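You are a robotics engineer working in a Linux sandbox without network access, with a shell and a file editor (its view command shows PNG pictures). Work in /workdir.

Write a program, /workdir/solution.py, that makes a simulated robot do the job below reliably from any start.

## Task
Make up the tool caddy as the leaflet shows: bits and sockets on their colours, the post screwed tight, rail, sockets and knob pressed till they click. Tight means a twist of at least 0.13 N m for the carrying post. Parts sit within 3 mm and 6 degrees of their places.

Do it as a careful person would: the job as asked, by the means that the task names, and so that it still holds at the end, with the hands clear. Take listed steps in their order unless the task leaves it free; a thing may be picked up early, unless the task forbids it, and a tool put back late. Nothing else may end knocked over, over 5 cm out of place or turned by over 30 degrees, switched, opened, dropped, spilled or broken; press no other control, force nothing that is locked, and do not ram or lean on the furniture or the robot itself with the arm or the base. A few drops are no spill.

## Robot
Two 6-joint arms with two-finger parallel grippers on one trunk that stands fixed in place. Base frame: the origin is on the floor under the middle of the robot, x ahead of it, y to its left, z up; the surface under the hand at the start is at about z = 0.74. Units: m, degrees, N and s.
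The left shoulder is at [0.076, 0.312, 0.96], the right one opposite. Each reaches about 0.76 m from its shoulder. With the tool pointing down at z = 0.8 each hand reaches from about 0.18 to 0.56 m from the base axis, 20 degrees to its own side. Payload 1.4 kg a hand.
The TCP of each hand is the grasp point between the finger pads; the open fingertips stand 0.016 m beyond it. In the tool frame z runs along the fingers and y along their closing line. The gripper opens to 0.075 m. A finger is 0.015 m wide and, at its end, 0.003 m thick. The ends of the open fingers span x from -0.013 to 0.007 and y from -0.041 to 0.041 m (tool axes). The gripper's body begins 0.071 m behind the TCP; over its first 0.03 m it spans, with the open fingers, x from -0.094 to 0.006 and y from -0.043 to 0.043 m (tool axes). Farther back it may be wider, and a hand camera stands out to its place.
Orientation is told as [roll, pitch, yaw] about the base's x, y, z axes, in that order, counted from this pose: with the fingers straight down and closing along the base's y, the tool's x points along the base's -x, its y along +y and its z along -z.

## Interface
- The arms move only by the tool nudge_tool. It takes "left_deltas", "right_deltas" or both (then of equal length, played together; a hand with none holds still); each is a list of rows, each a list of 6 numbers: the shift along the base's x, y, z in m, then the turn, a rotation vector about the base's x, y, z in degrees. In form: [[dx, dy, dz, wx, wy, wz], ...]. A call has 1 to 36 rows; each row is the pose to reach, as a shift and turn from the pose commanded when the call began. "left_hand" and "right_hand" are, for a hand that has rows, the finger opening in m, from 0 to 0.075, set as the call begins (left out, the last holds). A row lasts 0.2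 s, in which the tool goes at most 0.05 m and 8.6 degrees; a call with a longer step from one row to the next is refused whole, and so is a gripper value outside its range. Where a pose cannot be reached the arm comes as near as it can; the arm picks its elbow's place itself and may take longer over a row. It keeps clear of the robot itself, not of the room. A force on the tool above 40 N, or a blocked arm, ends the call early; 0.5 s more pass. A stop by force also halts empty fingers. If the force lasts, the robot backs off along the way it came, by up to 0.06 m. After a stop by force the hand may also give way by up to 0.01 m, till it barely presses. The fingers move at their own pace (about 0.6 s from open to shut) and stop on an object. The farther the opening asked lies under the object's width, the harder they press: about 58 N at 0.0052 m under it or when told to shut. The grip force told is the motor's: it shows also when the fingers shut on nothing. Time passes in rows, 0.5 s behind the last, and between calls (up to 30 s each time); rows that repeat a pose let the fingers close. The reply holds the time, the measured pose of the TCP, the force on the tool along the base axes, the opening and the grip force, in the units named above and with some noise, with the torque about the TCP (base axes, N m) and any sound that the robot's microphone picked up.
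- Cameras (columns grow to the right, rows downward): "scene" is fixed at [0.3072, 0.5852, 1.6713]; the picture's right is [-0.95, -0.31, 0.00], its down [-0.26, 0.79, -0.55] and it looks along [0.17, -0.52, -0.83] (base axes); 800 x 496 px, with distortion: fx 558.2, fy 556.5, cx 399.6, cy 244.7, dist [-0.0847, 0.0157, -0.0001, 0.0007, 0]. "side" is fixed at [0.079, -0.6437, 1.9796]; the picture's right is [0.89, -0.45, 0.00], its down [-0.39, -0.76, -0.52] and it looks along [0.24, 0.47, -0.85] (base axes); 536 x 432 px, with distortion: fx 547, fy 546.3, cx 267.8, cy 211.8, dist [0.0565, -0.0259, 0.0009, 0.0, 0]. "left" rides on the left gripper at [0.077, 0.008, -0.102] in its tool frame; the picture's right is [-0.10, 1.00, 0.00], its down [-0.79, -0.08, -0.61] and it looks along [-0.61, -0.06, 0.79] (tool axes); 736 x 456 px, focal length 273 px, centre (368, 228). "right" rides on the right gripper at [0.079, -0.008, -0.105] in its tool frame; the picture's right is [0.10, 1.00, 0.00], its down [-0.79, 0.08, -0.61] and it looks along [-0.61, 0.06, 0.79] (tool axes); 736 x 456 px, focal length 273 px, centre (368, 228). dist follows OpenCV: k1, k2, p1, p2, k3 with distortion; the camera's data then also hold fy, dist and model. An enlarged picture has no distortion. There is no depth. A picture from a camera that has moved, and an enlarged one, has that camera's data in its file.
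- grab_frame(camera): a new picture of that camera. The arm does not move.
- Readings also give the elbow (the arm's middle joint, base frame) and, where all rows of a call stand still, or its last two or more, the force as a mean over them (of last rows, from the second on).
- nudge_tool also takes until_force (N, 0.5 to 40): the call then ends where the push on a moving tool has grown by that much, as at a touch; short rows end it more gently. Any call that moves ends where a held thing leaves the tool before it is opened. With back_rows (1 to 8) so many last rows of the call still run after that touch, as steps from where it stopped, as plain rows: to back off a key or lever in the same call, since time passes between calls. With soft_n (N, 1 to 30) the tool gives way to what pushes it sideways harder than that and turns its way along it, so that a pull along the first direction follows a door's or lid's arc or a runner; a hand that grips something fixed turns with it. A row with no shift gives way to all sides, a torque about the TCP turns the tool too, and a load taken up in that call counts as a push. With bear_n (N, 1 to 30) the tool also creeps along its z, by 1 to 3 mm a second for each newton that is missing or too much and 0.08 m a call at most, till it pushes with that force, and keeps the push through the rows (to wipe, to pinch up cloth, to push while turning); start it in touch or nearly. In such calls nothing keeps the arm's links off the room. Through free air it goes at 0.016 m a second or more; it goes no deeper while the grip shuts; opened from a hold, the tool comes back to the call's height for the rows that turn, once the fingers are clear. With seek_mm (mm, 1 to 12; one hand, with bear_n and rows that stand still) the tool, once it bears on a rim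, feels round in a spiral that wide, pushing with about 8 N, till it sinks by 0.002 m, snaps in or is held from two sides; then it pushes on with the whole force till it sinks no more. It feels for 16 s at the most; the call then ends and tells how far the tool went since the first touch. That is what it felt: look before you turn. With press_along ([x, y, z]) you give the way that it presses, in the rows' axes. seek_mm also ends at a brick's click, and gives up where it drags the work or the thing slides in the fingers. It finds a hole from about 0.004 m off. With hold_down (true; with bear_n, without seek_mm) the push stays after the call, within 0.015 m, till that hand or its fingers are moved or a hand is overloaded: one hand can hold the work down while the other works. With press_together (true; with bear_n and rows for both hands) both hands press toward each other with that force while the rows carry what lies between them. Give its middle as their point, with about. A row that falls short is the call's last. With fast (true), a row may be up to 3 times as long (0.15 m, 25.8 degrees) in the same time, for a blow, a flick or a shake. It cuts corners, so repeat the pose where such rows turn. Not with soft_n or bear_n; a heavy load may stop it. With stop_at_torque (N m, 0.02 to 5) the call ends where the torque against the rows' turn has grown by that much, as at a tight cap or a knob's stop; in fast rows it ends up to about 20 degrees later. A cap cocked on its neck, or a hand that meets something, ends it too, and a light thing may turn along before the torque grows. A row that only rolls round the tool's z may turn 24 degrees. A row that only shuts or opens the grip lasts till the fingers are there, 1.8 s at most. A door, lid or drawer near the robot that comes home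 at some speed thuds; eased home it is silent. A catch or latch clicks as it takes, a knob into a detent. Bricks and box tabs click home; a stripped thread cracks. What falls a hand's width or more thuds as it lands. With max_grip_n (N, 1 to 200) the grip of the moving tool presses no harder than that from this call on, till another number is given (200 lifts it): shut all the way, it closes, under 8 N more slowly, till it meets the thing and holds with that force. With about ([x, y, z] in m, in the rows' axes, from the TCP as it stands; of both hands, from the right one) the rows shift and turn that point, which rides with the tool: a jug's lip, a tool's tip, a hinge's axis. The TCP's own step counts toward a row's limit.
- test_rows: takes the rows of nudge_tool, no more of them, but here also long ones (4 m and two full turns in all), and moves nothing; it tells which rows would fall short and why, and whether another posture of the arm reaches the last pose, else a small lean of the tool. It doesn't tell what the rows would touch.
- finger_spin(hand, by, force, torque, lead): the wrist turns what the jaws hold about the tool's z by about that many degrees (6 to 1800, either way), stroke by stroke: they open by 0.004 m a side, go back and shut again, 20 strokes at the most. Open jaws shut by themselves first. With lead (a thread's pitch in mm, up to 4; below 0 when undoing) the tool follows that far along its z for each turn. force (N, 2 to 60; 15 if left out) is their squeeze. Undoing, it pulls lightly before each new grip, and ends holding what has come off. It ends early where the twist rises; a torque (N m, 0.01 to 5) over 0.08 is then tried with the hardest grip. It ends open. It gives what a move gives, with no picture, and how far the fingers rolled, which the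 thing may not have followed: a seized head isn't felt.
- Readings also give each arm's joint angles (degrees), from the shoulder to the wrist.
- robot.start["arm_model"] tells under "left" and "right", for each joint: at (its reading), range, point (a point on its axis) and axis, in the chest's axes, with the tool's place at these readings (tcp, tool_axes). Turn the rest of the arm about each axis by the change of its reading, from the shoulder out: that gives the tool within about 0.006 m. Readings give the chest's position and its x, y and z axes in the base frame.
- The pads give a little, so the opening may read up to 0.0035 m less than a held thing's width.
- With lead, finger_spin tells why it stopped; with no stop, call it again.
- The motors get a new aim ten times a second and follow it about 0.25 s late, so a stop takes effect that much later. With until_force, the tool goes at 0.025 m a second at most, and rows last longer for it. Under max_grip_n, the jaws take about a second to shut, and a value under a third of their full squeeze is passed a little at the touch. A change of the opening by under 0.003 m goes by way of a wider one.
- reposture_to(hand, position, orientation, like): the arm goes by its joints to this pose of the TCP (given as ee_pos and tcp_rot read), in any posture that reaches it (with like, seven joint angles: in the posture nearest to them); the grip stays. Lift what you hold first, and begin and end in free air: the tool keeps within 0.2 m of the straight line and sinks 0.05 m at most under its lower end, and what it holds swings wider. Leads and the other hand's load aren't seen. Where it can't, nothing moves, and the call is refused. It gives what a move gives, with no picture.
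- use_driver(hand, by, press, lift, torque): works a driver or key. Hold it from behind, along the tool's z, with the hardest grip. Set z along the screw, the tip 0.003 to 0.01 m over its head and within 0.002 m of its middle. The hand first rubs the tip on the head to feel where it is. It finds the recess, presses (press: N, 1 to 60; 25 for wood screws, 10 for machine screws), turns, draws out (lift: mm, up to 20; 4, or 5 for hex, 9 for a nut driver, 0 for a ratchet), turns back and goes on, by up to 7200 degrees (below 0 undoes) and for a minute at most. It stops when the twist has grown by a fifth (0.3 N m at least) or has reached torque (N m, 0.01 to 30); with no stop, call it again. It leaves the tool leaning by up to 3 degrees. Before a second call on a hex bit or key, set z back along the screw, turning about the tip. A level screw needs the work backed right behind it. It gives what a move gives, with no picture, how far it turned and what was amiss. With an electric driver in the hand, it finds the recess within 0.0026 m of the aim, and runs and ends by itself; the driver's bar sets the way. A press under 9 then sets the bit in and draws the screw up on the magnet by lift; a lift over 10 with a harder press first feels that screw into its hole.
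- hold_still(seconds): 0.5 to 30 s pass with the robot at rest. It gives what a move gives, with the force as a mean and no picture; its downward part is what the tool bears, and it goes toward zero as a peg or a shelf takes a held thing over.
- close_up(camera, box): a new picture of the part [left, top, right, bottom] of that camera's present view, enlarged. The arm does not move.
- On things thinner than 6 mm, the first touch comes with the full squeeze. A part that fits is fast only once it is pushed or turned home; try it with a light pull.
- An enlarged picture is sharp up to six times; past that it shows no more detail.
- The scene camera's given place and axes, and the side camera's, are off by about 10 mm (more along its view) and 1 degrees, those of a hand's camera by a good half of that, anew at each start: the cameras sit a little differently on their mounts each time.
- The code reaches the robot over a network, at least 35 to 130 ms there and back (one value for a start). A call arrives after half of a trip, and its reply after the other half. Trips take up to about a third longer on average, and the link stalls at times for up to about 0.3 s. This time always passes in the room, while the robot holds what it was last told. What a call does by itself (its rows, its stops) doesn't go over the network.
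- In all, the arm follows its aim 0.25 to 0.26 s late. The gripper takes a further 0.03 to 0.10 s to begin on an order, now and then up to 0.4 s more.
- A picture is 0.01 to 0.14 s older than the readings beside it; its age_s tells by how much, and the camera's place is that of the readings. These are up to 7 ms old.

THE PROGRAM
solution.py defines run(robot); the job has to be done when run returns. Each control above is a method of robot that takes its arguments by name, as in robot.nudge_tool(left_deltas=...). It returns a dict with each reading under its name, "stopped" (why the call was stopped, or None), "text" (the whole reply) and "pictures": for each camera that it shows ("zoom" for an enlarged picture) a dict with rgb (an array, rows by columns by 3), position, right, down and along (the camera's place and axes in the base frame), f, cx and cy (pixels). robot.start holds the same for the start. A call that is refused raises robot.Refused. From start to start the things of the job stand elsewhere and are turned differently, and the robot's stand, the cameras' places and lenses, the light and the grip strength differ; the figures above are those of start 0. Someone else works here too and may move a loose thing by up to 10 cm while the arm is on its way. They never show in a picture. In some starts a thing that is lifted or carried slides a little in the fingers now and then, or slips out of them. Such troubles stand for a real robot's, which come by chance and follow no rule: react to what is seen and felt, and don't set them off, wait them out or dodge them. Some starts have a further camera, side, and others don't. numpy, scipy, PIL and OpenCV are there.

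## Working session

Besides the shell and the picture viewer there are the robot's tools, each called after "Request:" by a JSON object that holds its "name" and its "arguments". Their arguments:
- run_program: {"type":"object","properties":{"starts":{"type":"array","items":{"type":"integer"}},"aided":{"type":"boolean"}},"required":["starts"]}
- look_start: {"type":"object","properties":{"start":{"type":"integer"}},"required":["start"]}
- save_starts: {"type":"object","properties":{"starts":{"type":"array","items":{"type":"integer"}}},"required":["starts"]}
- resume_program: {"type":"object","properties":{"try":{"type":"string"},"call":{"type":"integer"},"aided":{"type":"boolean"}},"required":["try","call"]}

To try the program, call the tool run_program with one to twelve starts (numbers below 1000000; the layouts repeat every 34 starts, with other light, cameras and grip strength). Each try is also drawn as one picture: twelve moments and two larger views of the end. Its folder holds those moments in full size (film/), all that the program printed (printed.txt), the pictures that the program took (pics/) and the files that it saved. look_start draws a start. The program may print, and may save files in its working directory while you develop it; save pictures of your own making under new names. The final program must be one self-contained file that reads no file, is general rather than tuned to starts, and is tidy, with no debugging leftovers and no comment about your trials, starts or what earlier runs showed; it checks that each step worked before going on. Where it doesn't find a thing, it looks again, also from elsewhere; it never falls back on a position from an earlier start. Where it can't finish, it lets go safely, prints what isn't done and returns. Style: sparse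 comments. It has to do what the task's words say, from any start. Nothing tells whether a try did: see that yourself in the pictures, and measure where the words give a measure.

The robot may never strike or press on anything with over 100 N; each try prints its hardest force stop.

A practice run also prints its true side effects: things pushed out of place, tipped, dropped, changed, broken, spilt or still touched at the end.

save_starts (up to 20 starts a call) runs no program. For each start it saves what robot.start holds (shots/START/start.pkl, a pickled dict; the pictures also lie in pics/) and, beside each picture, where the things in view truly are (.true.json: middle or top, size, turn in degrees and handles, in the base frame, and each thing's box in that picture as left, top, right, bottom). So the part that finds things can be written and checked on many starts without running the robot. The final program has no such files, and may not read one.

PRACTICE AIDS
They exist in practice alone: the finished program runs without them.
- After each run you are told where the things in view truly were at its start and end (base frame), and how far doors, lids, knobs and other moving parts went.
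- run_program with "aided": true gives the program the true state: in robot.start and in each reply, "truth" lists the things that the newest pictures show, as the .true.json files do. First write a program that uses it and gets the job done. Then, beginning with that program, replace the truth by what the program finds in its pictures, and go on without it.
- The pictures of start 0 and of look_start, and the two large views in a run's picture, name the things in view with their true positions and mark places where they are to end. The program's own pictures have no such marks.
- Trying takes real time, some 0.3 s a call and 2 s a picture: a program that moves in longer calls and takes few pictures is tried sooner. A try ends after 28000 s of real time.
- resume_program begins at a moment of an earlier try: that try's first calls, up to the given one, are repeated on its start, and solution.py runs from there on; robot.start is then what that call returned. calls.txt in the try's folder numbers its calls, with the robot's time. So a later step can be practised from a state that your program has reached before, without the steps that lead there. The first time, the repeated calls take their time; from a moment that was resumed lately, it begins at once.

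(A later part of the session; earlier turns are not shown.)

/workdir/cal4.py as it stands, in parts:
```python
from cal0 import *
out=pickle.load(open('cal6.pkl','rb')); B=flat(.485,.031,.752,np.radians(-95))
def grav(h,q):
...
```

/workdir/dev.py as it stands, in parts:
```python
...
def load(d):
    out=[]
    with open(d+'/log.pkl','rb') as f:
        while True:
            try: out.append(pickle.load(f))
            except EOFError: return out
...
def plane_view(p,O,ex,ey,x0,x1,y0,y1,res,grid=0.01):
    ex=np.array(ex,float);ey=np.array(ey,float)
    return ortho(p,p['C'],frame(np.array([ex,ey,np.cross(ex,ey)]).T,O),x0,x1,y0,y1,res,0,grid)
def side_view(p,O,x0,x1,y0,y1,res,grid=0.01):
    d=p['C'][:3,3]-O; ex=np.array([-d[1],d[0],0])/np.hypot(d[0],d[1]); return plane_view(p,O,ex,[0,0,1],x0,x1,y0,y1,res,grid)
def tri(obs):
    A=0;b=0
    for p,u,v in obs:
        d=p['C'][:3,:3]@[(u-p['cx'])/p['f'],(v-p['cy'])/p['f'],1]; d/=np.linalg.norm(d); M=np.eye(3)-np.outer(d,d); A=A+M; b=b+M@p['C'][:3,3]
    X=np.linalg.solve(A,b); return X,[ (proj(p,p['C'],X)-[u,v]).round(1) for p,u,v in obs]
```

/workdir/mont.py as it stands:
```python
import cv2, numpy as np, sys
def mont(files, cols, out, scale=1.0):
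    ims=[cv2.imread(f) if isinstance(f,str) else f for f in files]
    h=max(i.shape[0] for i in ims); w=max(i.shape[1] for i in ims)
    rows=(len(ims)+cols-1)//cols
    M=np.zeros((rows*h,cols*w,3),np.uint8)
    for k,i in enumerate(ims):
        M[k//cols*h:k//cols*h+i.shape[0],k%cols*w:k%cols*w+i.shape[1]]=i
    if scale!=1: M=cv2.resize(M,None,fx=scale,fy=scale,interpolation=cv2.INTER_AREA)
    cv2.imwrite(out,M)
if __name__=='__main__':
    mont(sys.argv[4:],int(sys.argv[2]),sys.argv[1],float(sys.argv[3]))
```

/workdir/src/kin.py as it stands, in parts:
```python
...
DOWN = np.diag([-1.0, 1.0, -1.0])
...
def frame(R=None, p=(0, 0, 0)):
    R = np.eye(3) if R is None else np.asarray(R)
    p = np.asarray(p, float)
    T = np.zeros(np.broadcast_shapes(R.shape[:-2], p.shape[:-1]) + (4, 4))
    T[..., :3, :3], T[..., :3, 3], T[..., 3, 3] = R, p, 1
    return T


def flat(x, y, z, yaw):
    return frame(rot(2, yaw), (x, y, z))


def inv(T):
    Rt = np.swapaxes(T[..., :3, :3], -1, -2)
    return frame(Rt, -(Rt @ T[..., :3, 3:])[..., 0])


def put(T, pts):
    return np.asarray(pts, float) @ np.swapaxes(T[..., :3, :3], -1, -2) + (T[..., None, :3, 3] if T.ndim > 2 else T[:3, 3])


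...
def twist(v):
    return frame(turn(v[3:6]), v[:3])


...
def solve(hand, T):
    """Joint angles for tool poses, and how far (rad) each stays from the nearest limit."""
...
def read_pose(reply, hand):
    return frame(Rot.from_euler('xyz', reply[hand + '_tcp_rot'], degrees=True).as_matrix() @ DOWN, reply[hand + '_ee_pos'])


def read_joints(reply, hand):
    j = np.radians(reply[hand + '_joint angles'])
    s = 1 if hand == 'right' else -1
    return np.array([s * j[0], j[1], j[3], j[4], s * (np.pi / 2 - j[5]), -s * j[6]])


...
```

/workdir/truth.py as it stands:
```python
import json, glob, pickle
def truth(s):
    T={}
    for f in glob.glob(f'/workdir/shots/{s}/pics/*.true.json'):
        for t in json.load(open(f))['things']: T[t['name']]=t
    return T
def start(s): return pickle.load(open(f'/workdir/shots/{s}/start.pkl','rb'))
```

View /workdir/v/a.png

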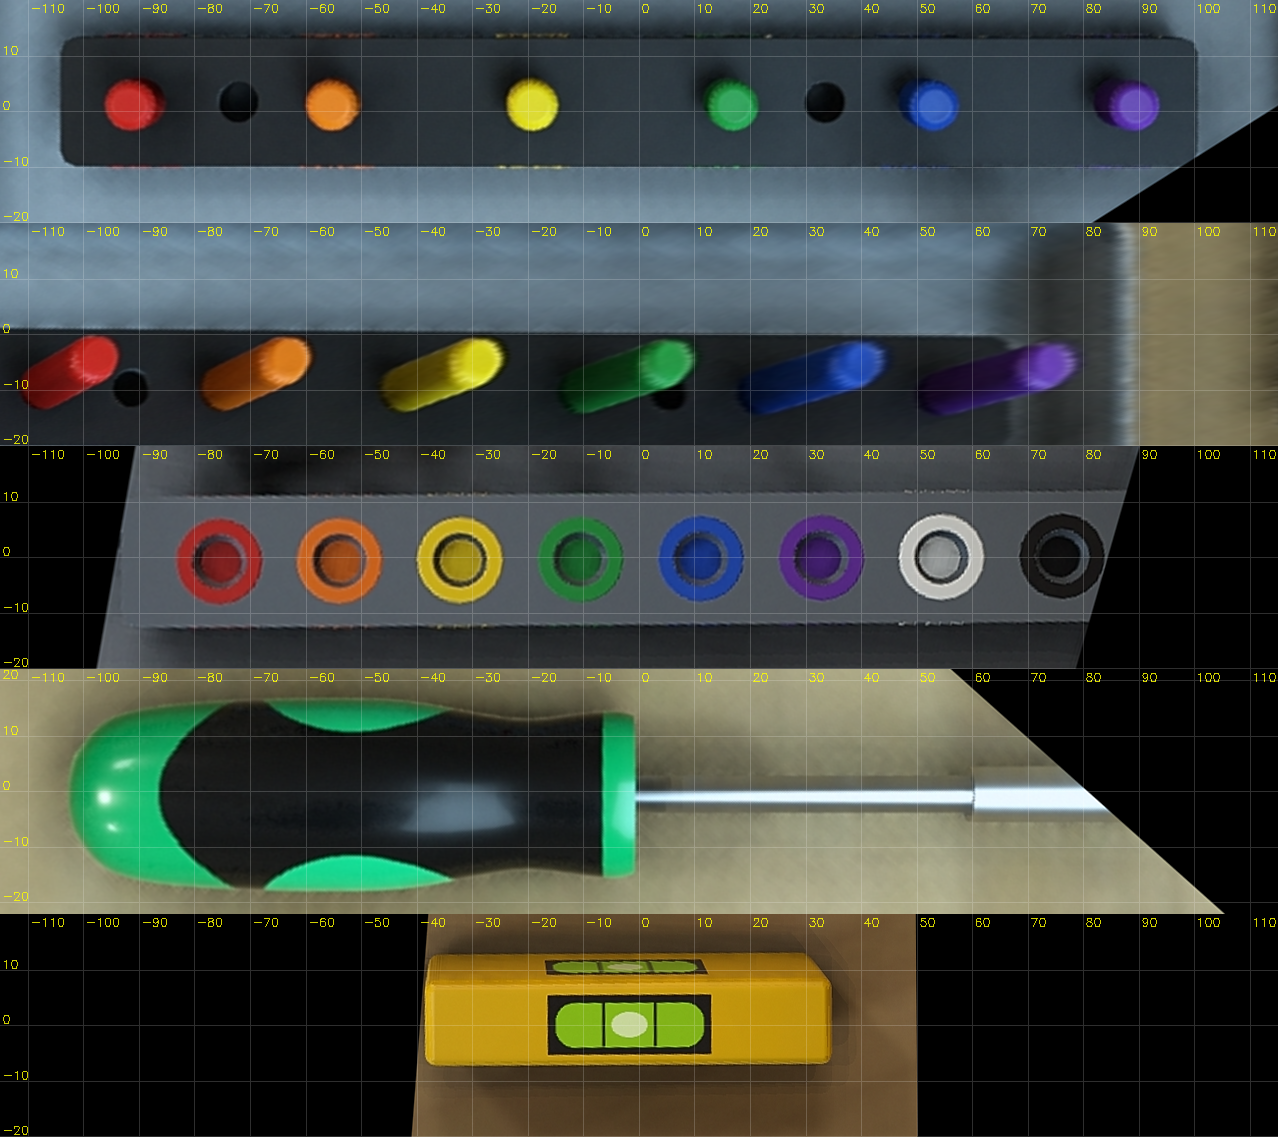

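```bash
cd /workdir; sed -i 's/B=flat(.485,.031,.752/B=flat(.485,.031,.756/' cal4.py; python3 cal4.py; python3 - <<'EOF'
from dev import *
from mont import mont
P=pickle.load(open('P7.pkl','rb'))
s=736/265
def m(k,col,row,u,v): return (P[k],(u-col*265)*s,(v-row*164.2)*s)
print(tri([m(15,3,0,895,116),m(18,4,0,1272,150),m(22,5,0,1486,152)]))
print(tri([m(29,1,1,367,275),m(32,2,1,708,238)]))
print(tri([m(36,3,1,916,200),m(39,4,1,1218,274),m(43,5,1,1488,253)]))
post=tri([m(15,3,0,895,116),m(18,4,0,1272,150),m(22,5,0,1486,152)])[0]; knob=tri([m(29,1,1,367,275),m(32,2,1,708,238)])[0]; blue=tri([m(36,3,1,916,200),m(39,4,1,1218,274),m(43,5,1,1488,253)])[0]
f=lambda k,O,z:side_view(P[k],np.r_[O[:2],z],-.022,.022,-.01,.11,.00015)
cv2.imwrite('v/a.png',np.hstack([f(22,post,.744),f(29,knob,.74),f(43,blue,.744),f(108,(.433,.26),.744),f(105,(.433,.368),.744)]))
for k,O in [(22,post),(29,knob),(43,blue),(108,(.433,.26,.77))]: d=P[k]['C'][:3,3]-O; print(k,np.degrees(np.arctan2(d[2],np.hypot(*d[:2]))))
EOF
```

```text
(array([ 0.5929, -0.2169,  0.8416]), [array([-2. ,  0.5]), array([0.1, 1.5]), array([-1.7, -2. ])])
(array([ 0.7143, -0.2209,  0.7617]), [array([-2.6,  5.7]), array([-2.6, -6.3])])
(array([ 0.6245, -0.3508,  0.7713]), [array([-3.2, 17.7]), array([-10.9,  -1. ]), array([-2.4,  7.8])])
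22 11.394680614691092
29 23.413654741555142
43 24.950494635012053
108 30.46669331565634
```

View /workdir/v/a.png

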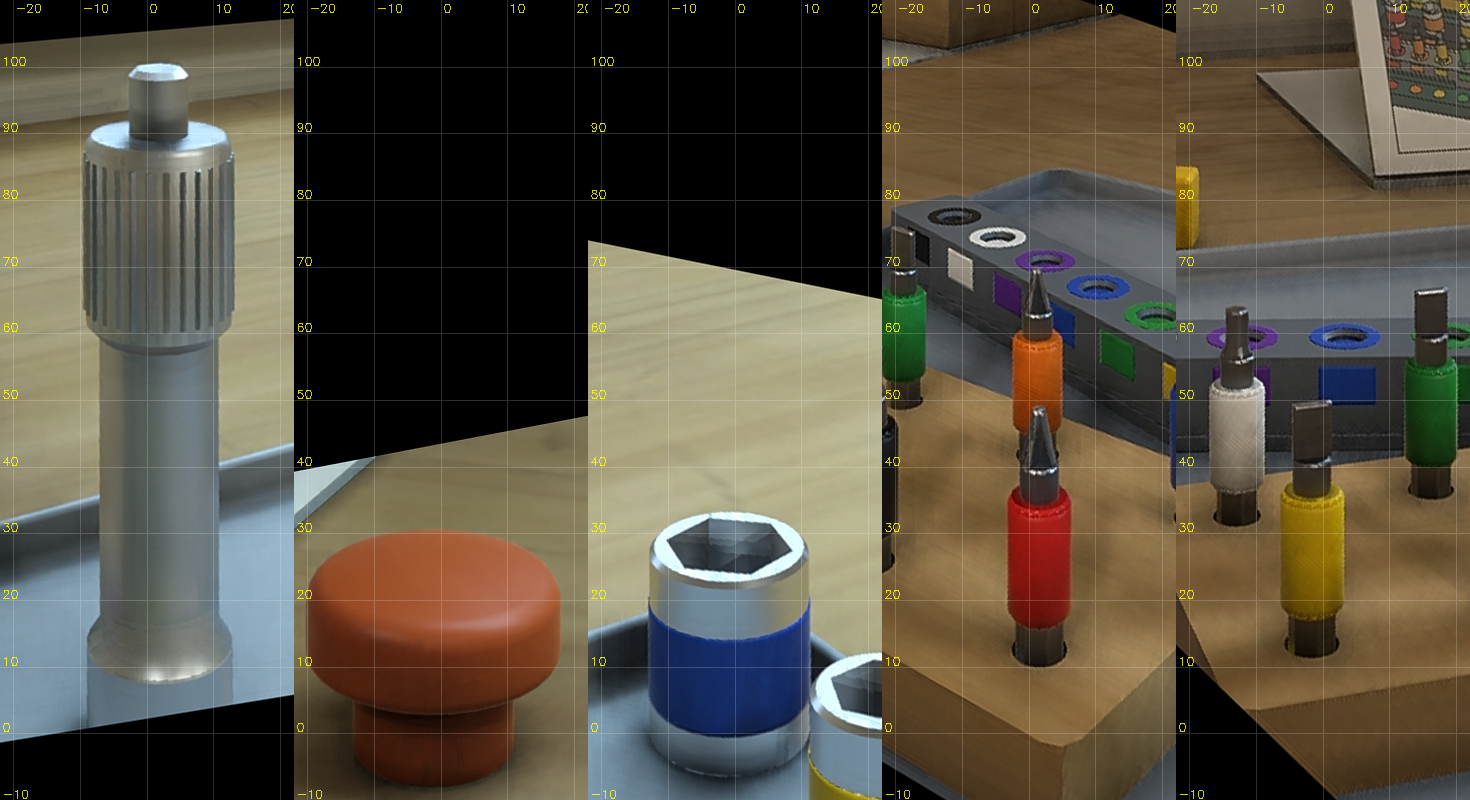

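```bash
cd /workdir
python3 - <<'EOF'
from dev import *
from truth import *
for s in range(34):
    for n,t in truth(s).items():
        if t['tilt'] or round(t['foot_top_z'][0],3) not in (.74,.744): print(s,n,t)
L=load('runs/007_start0'); prev={}; rows={'left':[],'right':[]}
for n,name,kw,r in load('runs/006_start0')+L:
    if name=='start': prev={}
    if name=='reposture_to':
        h=kw['hand']; cmd=frame(Rot.from_euler('xyz',kw['orientation'],degrees=True).as_matrix()@DOWN,kw['position']); q0=read_joints(r,h)
    if name=='hold_still':
        qc=solve(h,cmd)[0]; q=read_joints(r,h)
        if h in prev: rows[h].append(np.degrees(np.r_[qc-prev[h],qc-q,qc-q0]))
        prev[h]=q
for h in rows:
    A=np.array(rows[h]); print(h,len(A))
    for j in range(6):
        up=A[:,j]>2; dn=A[:,j]<-2
        print(j,'up %.2f %.2f  down %.2f %.2f | early up %.2f %.2f'%(A[up,6+j].mean(),A[up,6+j].std(),A[dn,6+j].mean(),A[dn,6+j].std(),A[up,12+j].mean(),A[up,12+j].std()))
c=cmd.copy()
for n,name,kw,r in L[-36:]:
    c[:3,3]+=kw['right_deltas'][0][:3]; print(np.array(kw['right_deltas'][0][:3])*1e3,np.degrees(solve('right',c)[0]-solve('right',cmd)[0]).round(2),np.degrees(solve('right',c)[0]-solve('right',read_pose(r,'right'))[0]).round(2))
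EOF
```

```text
6 bit driver {'name': 'bit driver', 'centre': [0.58, -0.434, 0.756], 'size': [0.035, 0.205, 0.027], 'yaw': -78.0, 'tilt': 2, 'foot_top_z': [0.74, 0.773]}
25 bit driver {'name': 'bit driver', 'centre': [0.466, -0.53, 0.756], 'size': [0.035, 0.205, 0.027], 'yaw': -61.0, 'tilt': 2, 'foot_top_z': [0.74, 0.773]}
28 bit driver {'name': 'bit driver', 'centre': [0.428, -0.451, 0.758], 'size': [0.035, 0.205, 0.027], 'yaw': -178.0, 'tilt': 1, 'foot_top_z': [0.744, 0.773]}
29 bit driver {'name': 'bit driver', 'centre': [0.557, -0.325, 0.758], 'size': [0.035, 0.205, 0.027], 'yaw': -84.0, 'tilt': 1, 'foot_top_z': [0.744, 0.773]}
left 37
0 up 0.05 0.19  down -0.02 0.19 | early up 0.05 0.21
1 up 0.29 0.22  down -0.34 0.14 | early up 0.31 0.24
2 up 0.14 0.40  down -0.21 0.41 | early up 0.15 0.44
3 up 0.14 0.31  down 0.02 0.22 | early up 0.16 0.49
4 up 0.16 0.19  down -0.22 0.19 | early up 0.12 0.18
5 up 0.17 0.16  down -0.17 0.14 | early up 0.16 0.16
right 49
0 up -0.02 0.20  down -0.00 0.16 | early up -0.04 0.23
1 up 0.25 0.18  down -0.22 0.35 | early up 0.28 0.22
2 up 0.22 0.20  down -0.09 0.38 | early up 0.27 0.20
3 up 0.14 0.23  down -0.12 0.26 | early up 0.22 0.33
4 up 0.18 0.10  down -0.21 0.14 | early up 0.19 0.16
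5 up 0.13 0.11  down -0.17 0.14 | early up 0.12 0.15
[2. 0. 0.] [-0.1   0.37 -0.52  0.15  0.    0.1 ] [-0.05  0.14 -0.39  0.31  0.13 -0.05]
[1. 0. 0.] [-0.16  0.55 -0.77  0.22  0.    0.16] [-0.09  0.32 -0.34  0.3   0.09 -0.01]
[1. 0. 0.] [-0.21  0.74 -1.03  0.29  0.    0.21] [-0.11  0.33 -0.32  0.28  0.09  0.01]
[-1.  0.  0.] [-0.16  0.55 -0.77  0.22  0.    0.16] [-0.14  0.13 -0.05  0.2   0.09 -0.06]
[-1.  0.  0.] [-0.1   0.37 -0.52  0.15  0.    0.1 ] [-0.11 -0.05  0.08  0.16  0.06 -0.09]
[-1.  0.  0.] [-0.05  0.18 -0.26  0.07  0.    0.05] [-0.09 -0.15  0.03  0.19  0.13 -0.11]
[-1.  0.  0.] [0. 0. 0. 0. 0. 0.] [-0.08 -0.43  0.43 -0.02  0.1  -0.22]
[3. 0. 0.] [-0.16  0.55 -0.77  0.22  0.    0.16] [-0.01  0.14 -0.1   0.16  0.06 -0.09]
[-3.  0.  0.] [0. 0. 0. 0. 0. 0.] [-0.09 -0.37  0.35  0.08  0.13 -0.21]
[10.  0.  0.] [-0.51  1.85 -2.6   0.75  0.    0.51] [-0.28  0.1  -0.11  0.3   0.09  0.08]
[-10.   0.   0.] [0. 0. 0. 0. 0. 0.] [-0.01 -0.46  0.26 -0.06  0.13 -0.29]
[-1.  0.  0.] [ 0.05 -0.18  0.26 -0.07  0.   -0.05] [-0.04 -0.47  0.46 -0.21  0.04 -0.26]
[0. 2. 0.] [ 0.38 -0.07  0.09 -0.03  0.   -0.38] [ 0.05 -0.3   0.25 -0.07  0.06 -0.35]
[0. 1. 0.] [ 0.55 -0.01  0.01 -0.    0.   -0.55] [ 0.07 -0.16  0.04 -0.01  0.06 -0.37]
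[0. 1. 0.] [ 0.71  0.06 -0.08  0.02  0.   -0.71] [ 0.04 -0.19  0.09 -0.03  0.06 -0.34]
[ 0. -1.  0.] [ 0.55 -0.01  0.01 -0.    0.   -0.55] [-0.03 -0.25  0.18 -0.05  0.06 -0.27]
[ 0. -1.  0.] [ 0.38 -0.07  0.09 -0.03  0.   -0.38] [-0.09 -0.19  0.05 -0.08  0.03 -0.11]
[ 0. -1.  0.] [ 0.22 -0.13  0.17 -0.05  0.   -0.22] [-0.22 -0.24  0.11 -0.09  0.03  0.12]
[ 0. -1.  0.] [ 0.05 -0.18  0.26 -0.07  0.   -0.05] [-0.33 -0.3   0.2  -0.12  0.03  0.23]
[0. 3. 0.] [ 0.55 -0.01  0.01 -0.    0.   -0.55] [-0.1  -0.11 -0.01 -0.1   0.03 -0.2 ]
[ 0. -3.  0.] [ 0.05 -0.18  0.26 -0.07  0.   -0.05] [-0.29 -0.37  0.29 -0.14  0.03  0.09]
[ 0. 10.  0.] [ 1.7   0.43 -0.6   0.17  0.   -1.7 ] [-0.01  0.07 -0.05 -0.06  0.09 -0.19]
[  0. -10.   0.] [ 0.05 -0.18  0.26 -0.07  0.   -0.05] [-0.29 -0.45  0.4  -0.18  0.03  0.19]
[ 0. -1.  0.] [-0.11 -0.24  0.34 -0.09  0.    0.11] [-0.32 -0.54  0.4  -0.11  0.13  0.22]
[0. 0. 2.] [-0.11 -0.45  0.11  0.34  0.    0.11] [-0.33 -0.51  0.21  0.18  0.06  0.23]
[0. 0. 1.] [-0.11 -0.55 -0.01  0.56  0.    0.11] [-0.31 -0.49  0.02  0.25  0.03  0.21]
[0. 0. 1.] [-0.11 -0.65 -0.12  0.78  0.    0.11] [-0.31 -0.38 -0.08  0.34  0.06  0.21]
[ 0.  0. -1.] [-0.11 -0.55 -0.01  0.56  0.    0.11] [-0.09 -0.35  0.17 -0.03  0.04 -0.01]
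[ 0.  0. -1.] [-0.11 -0.45  0.11  0.34  0.    0.11] [-0.11 -0.24  0.21 -0.1   0.07  0.01]
[ 0.  0. -1.] [-0.11 -0.35  0.22  0.12  0.    0.11] [-0.12 -0.03  0.14 -0.14  0.1   0.02]
[ 0.  0. -1.] [-0.11 -0.24  0.34 -0.09  0.    0.11] [-0.18  0.04  0.22 -0.2   0.13 -0.02]
[0. 0. 3.] [-0.11 -0.55 -0.01  0.56  0.    0.11] [-0.1  -0.33 -0.05  0.16  0.04 -0.1 ]
[ 0.  0. -3.] [-0.11 -0.24  0.34 -0.09  0.    0.11] [-0.22  0.01  0.21 -0.16  0.13  0.02]
[ 0.  0. 10.] [-0.11 -1.24 -0.84  2.08  0.    0.11] [-0.22 -0.2  -0.32  0.27  0.13  0.02]
[  0.   0. -10.] [-0.11 -0.24  0.34 -0.09  0.    0.11] [-0.18  0.34  0.3  -0.13  0.06 -0.02]
[ 0.  0. -1.] [-0.11 -0.14  0.45 -0.31  0.    0.11] [-0.07  0.27  0.2  -0.18  0.09 -0.13]
```

```bash
cd /workdir; python3 - <<'EOF'
from dev import *
from mont import mont
P=pickle.load(open('P7.pkl','rb'))
ims=[]
for k in (171,170):
    p=P[k]; T=p['T']; print(k,p['h'],p['open'],(inv(T)@p['C'])[:3,3])
    p['rgb']=np.clip(255*(p['rgb']/255.)**.6,0,255).astype(np.uint8)
    ims.append(plane_view(p,put(T,[.006,0,0]),T[:3,1],T[:3,2],-.04,.04,-.05,.03,.00016))
p=P[147]; T=p['other']['right']; p['rgb']=np.clip(255*(p['rgb']/255.)**.5,0,255).astype(np.uint8)
ims.append(plane_view(p,put(T,[0,.016,0]),T[:3,0],T[:3,2],-.1,.03,-.1,.03,.00026))
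mont(ims,3,'v/a.png')
EOF
```

```text
171 right 0.0197 [ 0.0692 -0.0109 -0.0967]
170 left 0.0205 [ 0.0825  0.011  -0.1199]
```

View /workdir/v/a.png

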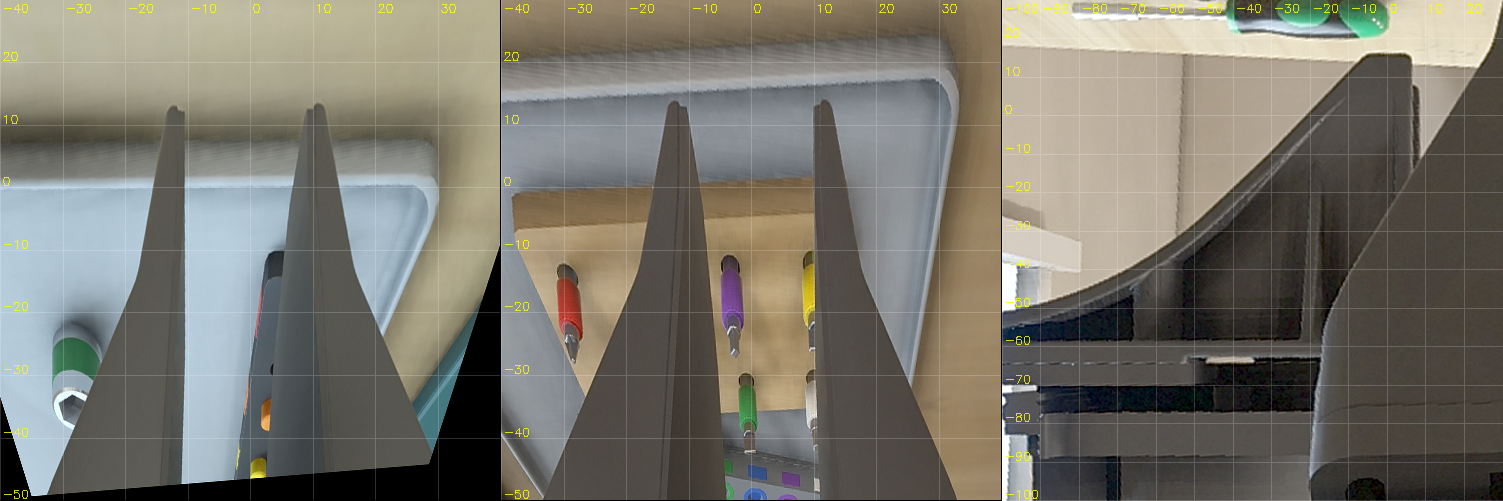

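```bash
cd /workdir
cat > src/shapes.py <<'EOF'
import numpy as np
from scipy.spatial import ConvexHull
from kin import *

MM = 0.001
TABLE = 0.74
PAINT = {
    'red': (175, 35, 35), 'orange': (205, 100, 30), 'yellow': (200, 175, 30), 'green': (40, 140, 60),
    'blue': (35, 75, 190), 'purple': (100, 50, 160), 'white': (205, 208, 205), 'black': (30, 32, 35),
    'teal': (42, 82, 90), 'grey': (85, 90, 98), 'amber': (190, 140, 20), 'lime': (130, 175, 35),
    'brick': (175, 75, 45), 'mint': (25, 170, 95), 'wood': (160, 120, 70), 'tray': (120, 135, 150),
    'dark': (45, 45, 42), 'steel': (140, 145, 148), 'mixed': (0, 0, 0),
}
NAMES = list(PAINT)
COLOURS = NAMES[:8]
STEEL, MIXED = NAMES.index('steel'), NAMES.index('mixed')


class Shape:
    """A body made of convex solids, each given as (points in mm, colour, trust in its edges)."""

    def __init__(self, solids):
        planes, edges, starts, balls = [], [], [], []
        for i, (points, _, _) in enumerate(solids):
            points = np.asarray(points, float) * MM
            hull = ConvexHull(points)
            _, first, face = np.unique(hull.equations.round(4) + 0.0, axis=0, return_index=True, return_inverse=True)
            face = face.ravel() + len(planes)
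            starts.append(len(planes))
            planes += list(hull.equations[first])
            for a, neighbours in enumerate(hull.neighbors):
                for k, b in enumerate(neighbours):
                    if face[a] < face[b]:
                        edges.append([*points[np.delete(hull.simplices[a], k)].ravel(), face[a], face[b], i])
            middle = (points.min(0) + points.max(0)) / 2
            balls.append([*middle, np.linalg.norm(points - middle, axis=1).max()])
        edges = np.array(edges)
        self.planes, self.starts, self.balls = np.array(planes), np.array(starts + [len(planes)]), np.array(balls)
        self.ends, self.faces, self.owner = edges[:, :6].reshape(-1, 2, 3), edges[:, 6:8].astype(int), edges[:, 8].astype(int)
        self.sharp = (self.planes[self.faces[:, 0], :3] * self.planes[self.faces[:, 1], :3]).sum(1) < 0.85
        self.colour = np.array([NAMES.index(s[1]) for s in solids])
        self.trust = np.array([s[2] for s in solids], float)
        self.lo, self.hi = self.ends.min((0, 1)), self.ends.max((0, 1))
        self.middle, self.radius = (self.lo + self.hi) / 2, np.linalg.norm(self.hi - self.lo) / 2

    def corners(self):
        return np.array([[x, y, z] for x in (self.lo[0], self.hi[0]) for y in (self.lo[1], self.hi[1])
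                         for z in (self.lo[2], self.hi[2])])

    def cast(self, eye, rays):
        """Distance to the first hit along each unit ray, and the colour there."""
        depth, colour = np.full(len(rays), np.inf), np.full(len(rays), -1)
        offset = self.balls[:, :3] - eye
        passing = (offset ** 2).sum(1) - (rays @ offset.T) ** 2 < self.balls[:, 3] ** 2
        for i in np.flatnonzero(passing.any(0)):
            k = np.flatnonzero(passing[:, i])
            planes = self.planes[self.starts[i]:self.starts[i + 1]]
            slope = rays[k] @ planes[:, :3].T + 1e-12
            t = -(planes[:, :3] @ eye + planes[:, 3]) / slope
            near, far = np.where(slope < 0, t, -np.inf).max(1), np.where(slope > 0, t, np.inf).min(1)
            hit = (near < far) & (near > 0) & (near < depth[k])
            depth[k[hit]], colour[k[hit]] = near[hit], self.colour[i]
        return depth, colour

    def distance(self, points, limit=0.02):
        """A lower bound of each point's distance from the body, negative inside."""
        out = np.full(len(points), limit)
        close = np.flatnonzero(((points > self.lo - limit) & (points < self.hi + limit)).all(1))
        if len(close):
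            d = points[close] @ self.planes[:, :3].T + self.planes[:, 3]
            out[close] = np.minimum(np.maximum.reduceat(d, self.starts[:-1], axis=1).min(1), limit)
        return out


def box(x0, x1, y0, y1, z0, z1, colour, trust=1.0, bevel=0.0):
    points = [(x + sx * bevel * a, y + sy * bevel * b, z + sz * bevel * c)
              for x, sx in ((x0, 1), (x1, -1)) for y, sy in ((y0, 1), (y1, -1)) for z, sz in ((z0, 1), (z1, -1))
              for a, b, c in ((0, 1, 1), (1, 0, 1), (1, 1, 0))]
    return points, colour, trust


def lathe(profile, colour, x=0.0, y=0.0, trust=1.0, sides=24):
    a = np.arange(sides) * 2 * np.pi / sides
    grow = 2 / (1 + np.cos(np.pi / sides))
    return [(x + r * grow * c, y + r * grow * s, z) for z, r in profile for c, s in zip(np.cos(a), np.sin(a))], colour, trust


def disc(x, y, z, r, colour, trust=1.0):
    return lathe([(z - 0.1, r), (z, r)], colour, x, y, trust)


def lying(profile, colour, height, squash=1.0, trust=1.0):
    points = lathe(profile, colour, sides=20)[0]
    return [(z, x, height + y * squash) for x, y, z in points], colour, trust
EOF
cat > src/vision.py <<'EOF'
import cv2
import numpy as np
from kin import *
from shapes import *


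def shade(rgb):
    """Colour as two chroma axes and a weakly weighted brightness."""
    rgb = np.asarray(rgb, np.float32) + 6
    total = np.linalg.norm(rgb, axis=-1)
    r, g, b = np.moveaxis(rgb, -1, 0) / total
    return np.stack([(2 * r - g - b) * 0.41, (g - b) * 0.71, 0.22 * np.log(total)], -1)


SHADES = shade(list(PAINT.values()))


class View:
    def __init__(self, picture, pose, hand=None, tool=None, own=()):
        self.rgb = np.asarray(picture['rgb'])
        self.image = cv2.GaussianBlur(self.rgb.astype(np.float32), (0, 0), 0.8)
        self.f, self.centre = picture['f'], np.array([picture['cx'], picture['cy']])
        self.size = np.array(self.rgb.shape[1::-1])
        self.pose, self.hand, self.tool, self.own = pose, hand, tool, list(own)

    @property
    def eye(self):
        return self.pose[:3, 3]

    def project(self, points):
        p = put(inv(self.pose), points)
        return p[..., :2] / np.maximum(p[..., 2:], 1e-3) * self.f + self.centre

    def rays(self, uv):
        d = np.concatenate([(uv - self.centre) / self.f, np.ones(uv.shape[:-1] + (1,))], -1)
        return d / np.linalg.norm(d, axis=-1, keepdims=True) @ self.pose[:3, :3].T

    def ground(self, uv, z):
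        d = self.rays(np.asarray(uv, float))
        return self.eye + d * ((z - self.eye[2]) / np.minimum(d[..., 2], -1e-3))[..., None]

    def shows(self, uv, margin=3):
        return ((uv > margin) & (uv < self.size - margin)).all(-1)

    def sample(self, uv, image=None):
        grid = (uv - 0.5).astype(np.float32)
        return cv2.remap(self.image if image is None else image, grid[..., 0], grid[..., 1], cv2.INTER_LINEAR,
                         borderMode=cv2.BORDER_REPLICATE)

    def cast(self, bodies, rays):
        depth, colour = np.full(len(rays), np.inf), np.full(len(rays), -1)
        for shape, pose in bodies:
            d, c = shape.cast(put(inv(pose), self.eye), rays @ pose[:3, :3])
            colour = np.where(d < depth, c, colour)
            depth = np.minimum(d, depth)
        return depth, colour


def outline(view, shape, pose, others, count):
    """Points on the edges of a body that the view should show, with the colours on their two sides."""
    front = shape.planes[:, :3] @ put(inv(pose), view.eye) + shape.planes[:, 3] > 0
    a, b = front[shape.faces[:, 0]], front[shape.faces[:, 1]]
    edges = np.flatnonzero(((a != b) | (a & b & shape.sharp)) & (shape.trust[shape.owner] > 0))
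    ends = shape.ends[edges]
    length = np.cumsum(np.linalg.norm(ends[:, 1] - ends[:, 0], axis=1))
    at = (np.arange(6 * count) + 0.5) / (6 * count) * length[-1]
    k = np.searchsorted(length, at)
    way = ends[k, 1] - ends[k, 0]
    way /= np.linalg.norm(way, axis=1)[:, None]
    local = ends[k, 1] - way * (length[k] - at)[:, None]
    points = put(pose, local)
    uv = view.project(points)
    tangent = view.project(put(pose, local + 1e-4 * way)) - uv
    reach = np.linalg.norm(points - view.eye, axis=1)
    scale = view.f / np.maximum(put(inv(view.pose), points)[:, 2], 0.02)
    stretch = np.linalg.norm(tangent, axis=1) + 1e-9
    keep = np.flatnonzero(view.shows(uv, 4) & (stretch > 0.3e-4 * scale))
    keep = keep[np.linspace(0, len(keep) - 1, min(len(keep), 2 * count)).astype(int)]
    normal = (tangent[:, ::-1] * [1, -1] / stretch[:, None])[keep]
    local, uv, reach, scale, edge = local[keep], uv[keep], reach[keep], scale[keep], edges[k[keep]]
    step = normal * (0.45 * MM * scale)[:, None]
    rays = view.rays(np.concatenate([uv, uv - step, uv + step]))
    depth, colour = (v.reshape(3, -1) for v in view.cast([(shape, pose)], rays))
    hidden = view.cast(list(others) + view.own, rays)[0].reshape(3, -1)
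    crease = (a & b)[edge] & (colour[1] == STEEL)
    seen = (depth[0] > reach - 2.5 * MM) & (hidden.min(0) > reach - 1.5 * MM) & ((colour[1] != colour[2]) | crease)
    trust = shape.trust[shape.owner[edge]] * np.where(colour[1] == colour[2], 0.5, 1)
    return local[seen], uv[seen], normal[seen], scale[seen], colour[1:, seen].T, trust[seen]


def edge_peaks(view, uv, normal, reach, sides):
    """The five likeliest edges across each outline point: offsets in pixels and merits."""
    n = int(np.clip(reach.max(), 4, 60))
    step = np.maximum(reach / n, 0.7)[:, None]
    s = np.arange(-n - 3, n + 4) * step
    line = uv[:, None] + s[..., None] * normal[:, None]
    side = normal[:, None, ::-1] * [1.5, -1.5]
    rgb = (view.sample(line) + view.sample(line + side) + view.sample(line - side)) / 3
    change = rgb[:, 2:] - rgb[:, :-2]
    chroma = change - change.mean(-1, keepdims=True)
    slope = np.sqrt((change ** 2).mean(-1) + 3 * (chroma ** 2).mean(-1))
    before, here, after = slope[:, 1:-3], slope[:, 2:-2], slope[:, 3:-1]
    tone = shade(rgb)
    agree = np.zeros(here.shape)
    for k, sign in ((0, 1), (1, -1)):
        known = (sides[:, k] >= 0) & (sides[:, k] < STEEL)
        miss = np.linalg.norm(tone - SHADES[sides[:, k]][:, None], axis=-1)
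        agree += known[:, None] * sign * (miss[:, 6:] - miss[:, :-6])
    contrast = here / (rgb[:, 3:-3].mean(-1) + 40)
    merit = (here >= before) & (here > after) & (abs(s[:, 3:-3]) <= np.maximum(reach, 3)[:, None])
    merit = merit * contrast ** 2 / (contrast ** 2 + 0.07 ** 2) * (0.6 + 0.4 * np.tanh(agree / 0.1) - 0.15 * (agree < -0.03))
    offset = s[:, 3:-3] + step * 0.5 * (before - after) / np.minimum(before - 2 * here + after, -1e-6)
    best = np.argsort(-merit, axis=1)[:, :5]
    return np.take_along_axis(offset, best, 1), np.take_along_axis(merit, best, 1)


def measure(views, shape, pose, pivot, spread, others, count):
    """Edge evidence from all views, linear in a shift and turn of the body about its pivot."""
    found = []
    for view in views:
        local, uv, normal, scale, sides, trust = outline(view, shape, pose, others, count)
        if len(uv) < 4:
            continue
        moved = put(pose @ pivot @ NUDGES @ inv(pivot), local)
        J = ((view.project(moved) - uv) * normal).sum(-1).T / 1e-5
        reach = 2.5 * np.linalg.norm(J * spread, axis=1) + 0.4 * MM * scale + 1
        offset, merit = edge_peaks(view, uv, normal, reach, sides)
        found.append((J, offset, merit, trust, np.hypot(0.22 * MM * scale, 0.5)))
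    return [np.concatenate(part) for part in zip(*found)]


NUDGES = np.array([twist(v) for v in np.eye(6) * 1e-5])
DRAWS = np.random.default_rng(0).normal(size=(500, 6))
DRAWS[0] = 0


def search_pose(evidence, spread, start):
    """A shrinking random search for the shift that puts most outline points on edges."""
    J, offset, merit, trust, noise = (v[::max(len(v) // 160, 1)].astype(np.float32) for v in evidence)
    centre, root = np.zeros(6), np.diag(spread * 1.2)
    for _ in range(5):
        trials = centre + DRAWS @ root.T
        blur = np.hypot(noise, 0.3 * np.linalg.norm(J @ root, axis=1)).astype(np.float32)
        miss = ((trials.astype(np.float32) @ J.T)[..., None] - offset[:, :4]) / blur[:, None]
        score = (merit[:, :4] / (1 + miss * miss)).max(-1) @ trust / trust.sum()
        score -= 0.002 * (((trials + start) / spread) ** 2).sum(1)
        elite = trials[np.argsort(-score)[:14]]
        centre = (elite.mean(0) + elite[0]) / 2
        root = np.linalg.cholesky(np.cov(elite.T) * 0.8 + root @ root.T * 0.12)
    return centre


class Fit:
    def __init__(self, pose, support=0.0, count=0, weight=np.zeros((6, 6))):
        self.pose, self.support, self.count, self.weight = pose, support, count, weight


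def fit(views, shape, pose, spread, others=(), pivot=None, count=260):
    """Fit a body's pose to the edges in the views; spread is the doubt in mm and degrees along its own axes."""
    spread = np.maximum(spread, 0.01) * np.array([MM] * 3 + [np.pi / 180] * 3)
    pivot = frame(None, shape.middle if pivot is None else pivot)
    total = np.zeros(6)
    for share in (1.0, 0.35, 0.1, 0.03):
        evidence = measure(views, shape, pose, pivot, spread * share, others, count)
        if not evidence or len(evidence[0]) < 12:
            return Fit(pose)
        J, offset, merit, trust, noise = evidence
        step = search_pose(evidence, spread * share, total * share) if share > 0.2 else np.zeros(6)
        for width in (3, 2, 1.5, 1, 1, 1):
            miss = offset - (J @ step)[:, None]
            likeness = merit / (1 + (miss / (width * noise[:, None])) ** 2) ** 2
            best = likeness.argmax(1)[:, None]
            miss, likeness = np.take_along_axis(miss, best, 1)[:, 0], np.take_along_axis(likeness, best, 1)[:, 0]
            w = likeness * trust / noise ** 2 * min(1.0, 60 * len(views) / len(J))
            weight = J.T @ (J * w[:, None])
            step += np.linalg.solve(weight + np.diag(spread ** -2.0), J.T @ (w * miss) - (total + step) / spread ** 2)
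        total += step
        pose = pose @ pivot @ twist(step) @ inv(pivot)
    near = (np.minimum(merit / 0.4, 1) / (1 + ((offset - (J @ step)[:, None]) / (1.8 * noise[:, None])) ** 4)).max(1)
    return Fit(pose, near @ trust / trust.sum(), len(J), weight)
EOF
cat > src/parts.py <<'EOF'
import numpy as np
from shapes import *

DECK = 16.0
SOCKET_R = dict(zip(COLOURS, (8.5, 9.0, 9.6, 10.75, 12.0, 13.0)))
SOCKET_X = dict(zip(COLOURS, np.arange(-2.5, 3) * 36.5))
BIT_X = dict(zip(COLOURS, np.arange(-3.5, 4) * 22.0))
PIN_X = (-73.0, 36.5)


def base_solids():
    solids = [box(-125, 125, -98, 98, 0, DECK, 'teal', 0.3, 1.3)]
    solids += [disc(x, -87, DECK + 0.1, 5.5, colour) for colour, x in BIT_X.items()]
    solids += [box(-104, 104, y - 0.6, y + 0.6, DECK, DECK + 0.1, 'white') for y in (-27, -1)]
    solids += [box(x - 0.6, x + 0.6, -25, -3, DECK, DECK + 0.1, 'white') for x in (-106, 106)]
    return solids


def rail_solids():
    solids = [box(-105, 105, -12, 12, 0, 10, 'black', 0.7, 0.5)]
    solids += [lathe([(10, 4.5), (18, 4.5), (19, 3.6)], colour, x) for colour, x in SOCKET_X.items()]
    return solids


def holder_solids():
    solids = [box(-95, 95, -12, 12, 0, 20, 'grey', 0.5, 0.4)]
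    for colour, x in BIT_X.items():
        solids += [disc(x, 0, 20.1, 7.75, colour), disc(x, 0, 20.2, 5, 'mixed', 0)]
    return solids


def level_solids():
    return [box(-37.5, 37.5, -8, 8, 0, 22, 'amber', 1, 0.9), box(-15, 15, -5.5, 5.5, 22, 22.1, 'black'),
            box(-13, 13, -4, 4, 22, 22.2, 'lime', 0), box(-15, 15, -8.1, 8.1, 6, 16, 'mixed', 0)]


def driver_solids():
    squash = 27 / 35
    return [lying([(-102.5, 4), (-100, 10), (-95, 14), (-88, 16)], 'mint', 13.5, squash),
            lying([(-88, 16), (-78, 17.2), (-60, 17.5), (-45, 17), (-30, 14.5)], 'mixed', 13.5, squash),
            lying([(-30, 14.5), (-20, 13.8), (-6, 14.6)], 'black', 13.5, squash),
            lying([(-6, 15), (0, 15)], 'mint', 13.5, squash),
            lying([(0, 3.2), (62, 3.2)], 'steel', 13.5), lying([(62, 5), (102.5, 5)], 'steel', 13.5)]


def post_solids():
    return [lathe([(0, 11), (12, 11), (17, 9)], 'steel', trust=0.6), lathe([(17, 9), (60, 9)], 'steel'),
            lathe([(60, 9), (62, 11.3), (89, 11.3), (90, 10.3)], 'steel'), lathe([(90, 4.5), (99, 4.5), (100, 3.5)], 'steel')]


def knob_solids():
    return [lathe([(0, 12), (10, 12)], 'brick', trust=0.6),
            lathe([(10, 17.5), (12, 19), (19, 19), (22, 17.5), (24, 13), (25, 5)], 'brick', sides=32)]


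def socket_solids(colour):
    r = SOCKET_R[colour]
    return [lathe([(0, r), (6, r)], 'steel', trust=0.4), lathe([(6, r + 0.1), (20, r + 0.1)], colour),
            lathe([(20, r), (27, r), (28, r - 0.8)], 'steel', trust=0.7)]


def bit_solids(colour):
    return [lathe([(0, 3.4), (18, 3.4)], 'steel', trust=0.5, sides=12),
            lathe([(18, 4), (19, 4.75), (35, 4.75), (36, 4)], colour, sides=16),
            lathe([(36, 3), (41, 3), (50, 1.5)], 'steel', trust=0, sides=8)]
EOF
cat >> dev.py <<'EOF'
def overlay(view,shape,pose,others=(),im=None,col=(0,255,0)):
    import vision
    im=view.rgb[:,:,::-1].copy() if im is None else im
    for u,v in vision.outline(view,shape,pose,others,500)[1]: cv2.circle(im,(int((u-.5)*8),int((v-.5)*8)),4,col,-1,cv2.LINE_AA,3)
    return im
def crop(view,im,shape,pose,size=(480,300),pad=1.25):
    uv=view.project(put(pose,shape.corners())); lo=np.maximum(uv.min(0),0);hi=np.minimum(uv.max(0),view.size); c=(lo+hi)/2; s=max(((hi-lo)/size).max()*pad,.3)
    return cv2.warpAffine(im,np.array([[1/s,0,size[0]/2-c[0]/s],[0,1/s,size[1]/2-c[1]/s]]),size,flags=cv2.INTER_CUBIC)
def desc(T): return '%.4f %.4f %.4f | %.1f %.1f %.1f'%(*T[:3,3],*Rot.from_matrix(T[:3,:3]).as_euler('xyz',degrees=True))
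EOF
cat > t1.py <<'EOF'
from dev import *
from vision import *
from parts import *
from mont import mont
P=pickle.load(open('P7.pkl','rb')); V={k:View(p,p['C']) for k,p in P.items()}
d=np.radians
J=[('rail',rail_solids(),[4,8,11],flat(.518,-.169,.744,0)),('holder',holder_solids(),[91,98,101],flat(.539,.317,.744,d(74))),('level',level_solids(),[112,115,119],flat(.711,.359,.74,d(67))),
('driver',driver_solids(),[57,60,64],flat(.47,-.424,.74,d(-4))),('post',post_solids(),[15,18,22],flat(.593,-.217,.744,0)),('knob',knob_solids(),[25,29,32],flat(.714,-.221,.74,0)),
('blue',socket_solids('blue'),[36,39,43],flat(.6245,-.351,.744,0)),('bit',bit_solids('red'),[94,105,108],flat(.433,.26,.744,0))]
ims=[]
for n,s,ks,T in J:
    S=Shape(s); t=time.time(); f=fit([V[k] for k in ks],S,T,[3,3,3,1,1,2]); print(n,desc(f.pose),'%.2f'%f.support,f.count,'%.2fs'%(time.time()-t))
    for k in ks:
        g=fit([V[k]],S,f.pose,[2,2,2,.5,.5,1]); print('    ',desc(inv(f.pose)@g.pose),'%.2f'%g.support,g.count)
        ims.append(crop(V[k],overlay(V[k],S,g.pose),S,g.pose,(400,250)))
mont(ims,4,'v/a.png')
EOF
python3 t1.py
```

```text
rail 0.5187 -0.1696 0.7425 | -0.2 0.1 -0.4 0.51 948 0.31s
     -0.0018 0.0014 -0.0034 | -0.1 0.0 0.3 0.70 317
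     -0.0008 0.0001 -0.0001 | 0.2 0.4 0.3 0.89 327
     0.0007 -0.0012 -0.0007 | -0.0 -0.1 0.1 0.68 309
holder 0.5392 0.3174 0.7431 | -0.0 -0.2 74.3 0.54 1276 0.32s
     -0.0001 -0.0000 0.0004 | -0.0 0.1 0.0 0.93 520
     0.0007 -0.0006 -0.0001 | 0.0 0.2 -0.1 0.79 359
     -0.0019 -0.0012 -0.0002 | 0.0 0.1 -0.3 0.91 395
level 0.7128 0.3597 0.7387 | -0.3 -0.3 67.7 0.65 997 0.27s
     -0.0026 -0.0006 -0.0021 | -0.1 0.1 -0.4 0.97 299
     0.0014 -0.0022 -0.0018 | -0.1 0.1 0.5 0.81 348
     -0.0015 -0.0034 -0.0010 | -0.1 0.3 -0.6 0.82 347
driver 0.4694 -0.4243 0.7391 | 0.2 -0.0 -3.9 0.59 1259 0.35s
     -0.0001 -0.0002 -0.0005 | 0.0 -0.0 -0.1 0.62 426
     0.0005 -0.0006 0.0005 | 0.0 -0.1 -0.1 0.62 422
     0.0006 0.0008 0.0007 | 0.0 -0.0 0.1 0.68 413
post 0.5911 -0.2180 0.7443 | -0.1 0.1 0.8 0.71 1028 0.31s
     0.0018 0.0003 -0.0021 | 0.2 -0.1 0.0 0.89 245
     0.0007 0.0011 -0.0001 | -0.0 0.0 0.0 0.82 397
     0.0014 -0.0009 -0.0006 | 0.0 -0.0 0.0 0.85 384
knob 0.7136 -0.2200 0.7417 | -0.2 -0.6 0.4 0.68 649 0.25s
     -0.0018 -0.0014 -0.0009 | -0.0 -0.0 0.1 1.00 167
     -0.0008 -0.0002 0.0003 | 0.2 0.0 0.0 0.84 245
     -0.0009 0.0007 0.0007 | -0.1 -0.0 -0.1 0.87 234
blue 0.6255 -0.3505 0.7443 | -1.1 -0.4 0.1 0.75 1181 0.29s
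     -0.0002 -0.0022 -0.0002 | 0.1 0.3 -0.0 0.96 326
     0.0003 0.0003 0.0001 | 0.3 0.1 -0.1 0.86 433
     -0.0000 -0.0000 -0.0002 | 0.2 0.0 -0.0 0.95 431
bit 0.4338 0.2587 0.7441 | 0.2 -0.3 1.1 0.60 1104 0.22s
     0.0008 -0.0001 -0.0007 | -0.0 -0.0 0.1 0.83 359
     0.0015 0.0017 -0.0001 | 0.0 0.1 -0.1 0.81 379
     0.0009 0.0007 -0.0006 | 0.1 -0.0 0.1 0.82 365
```

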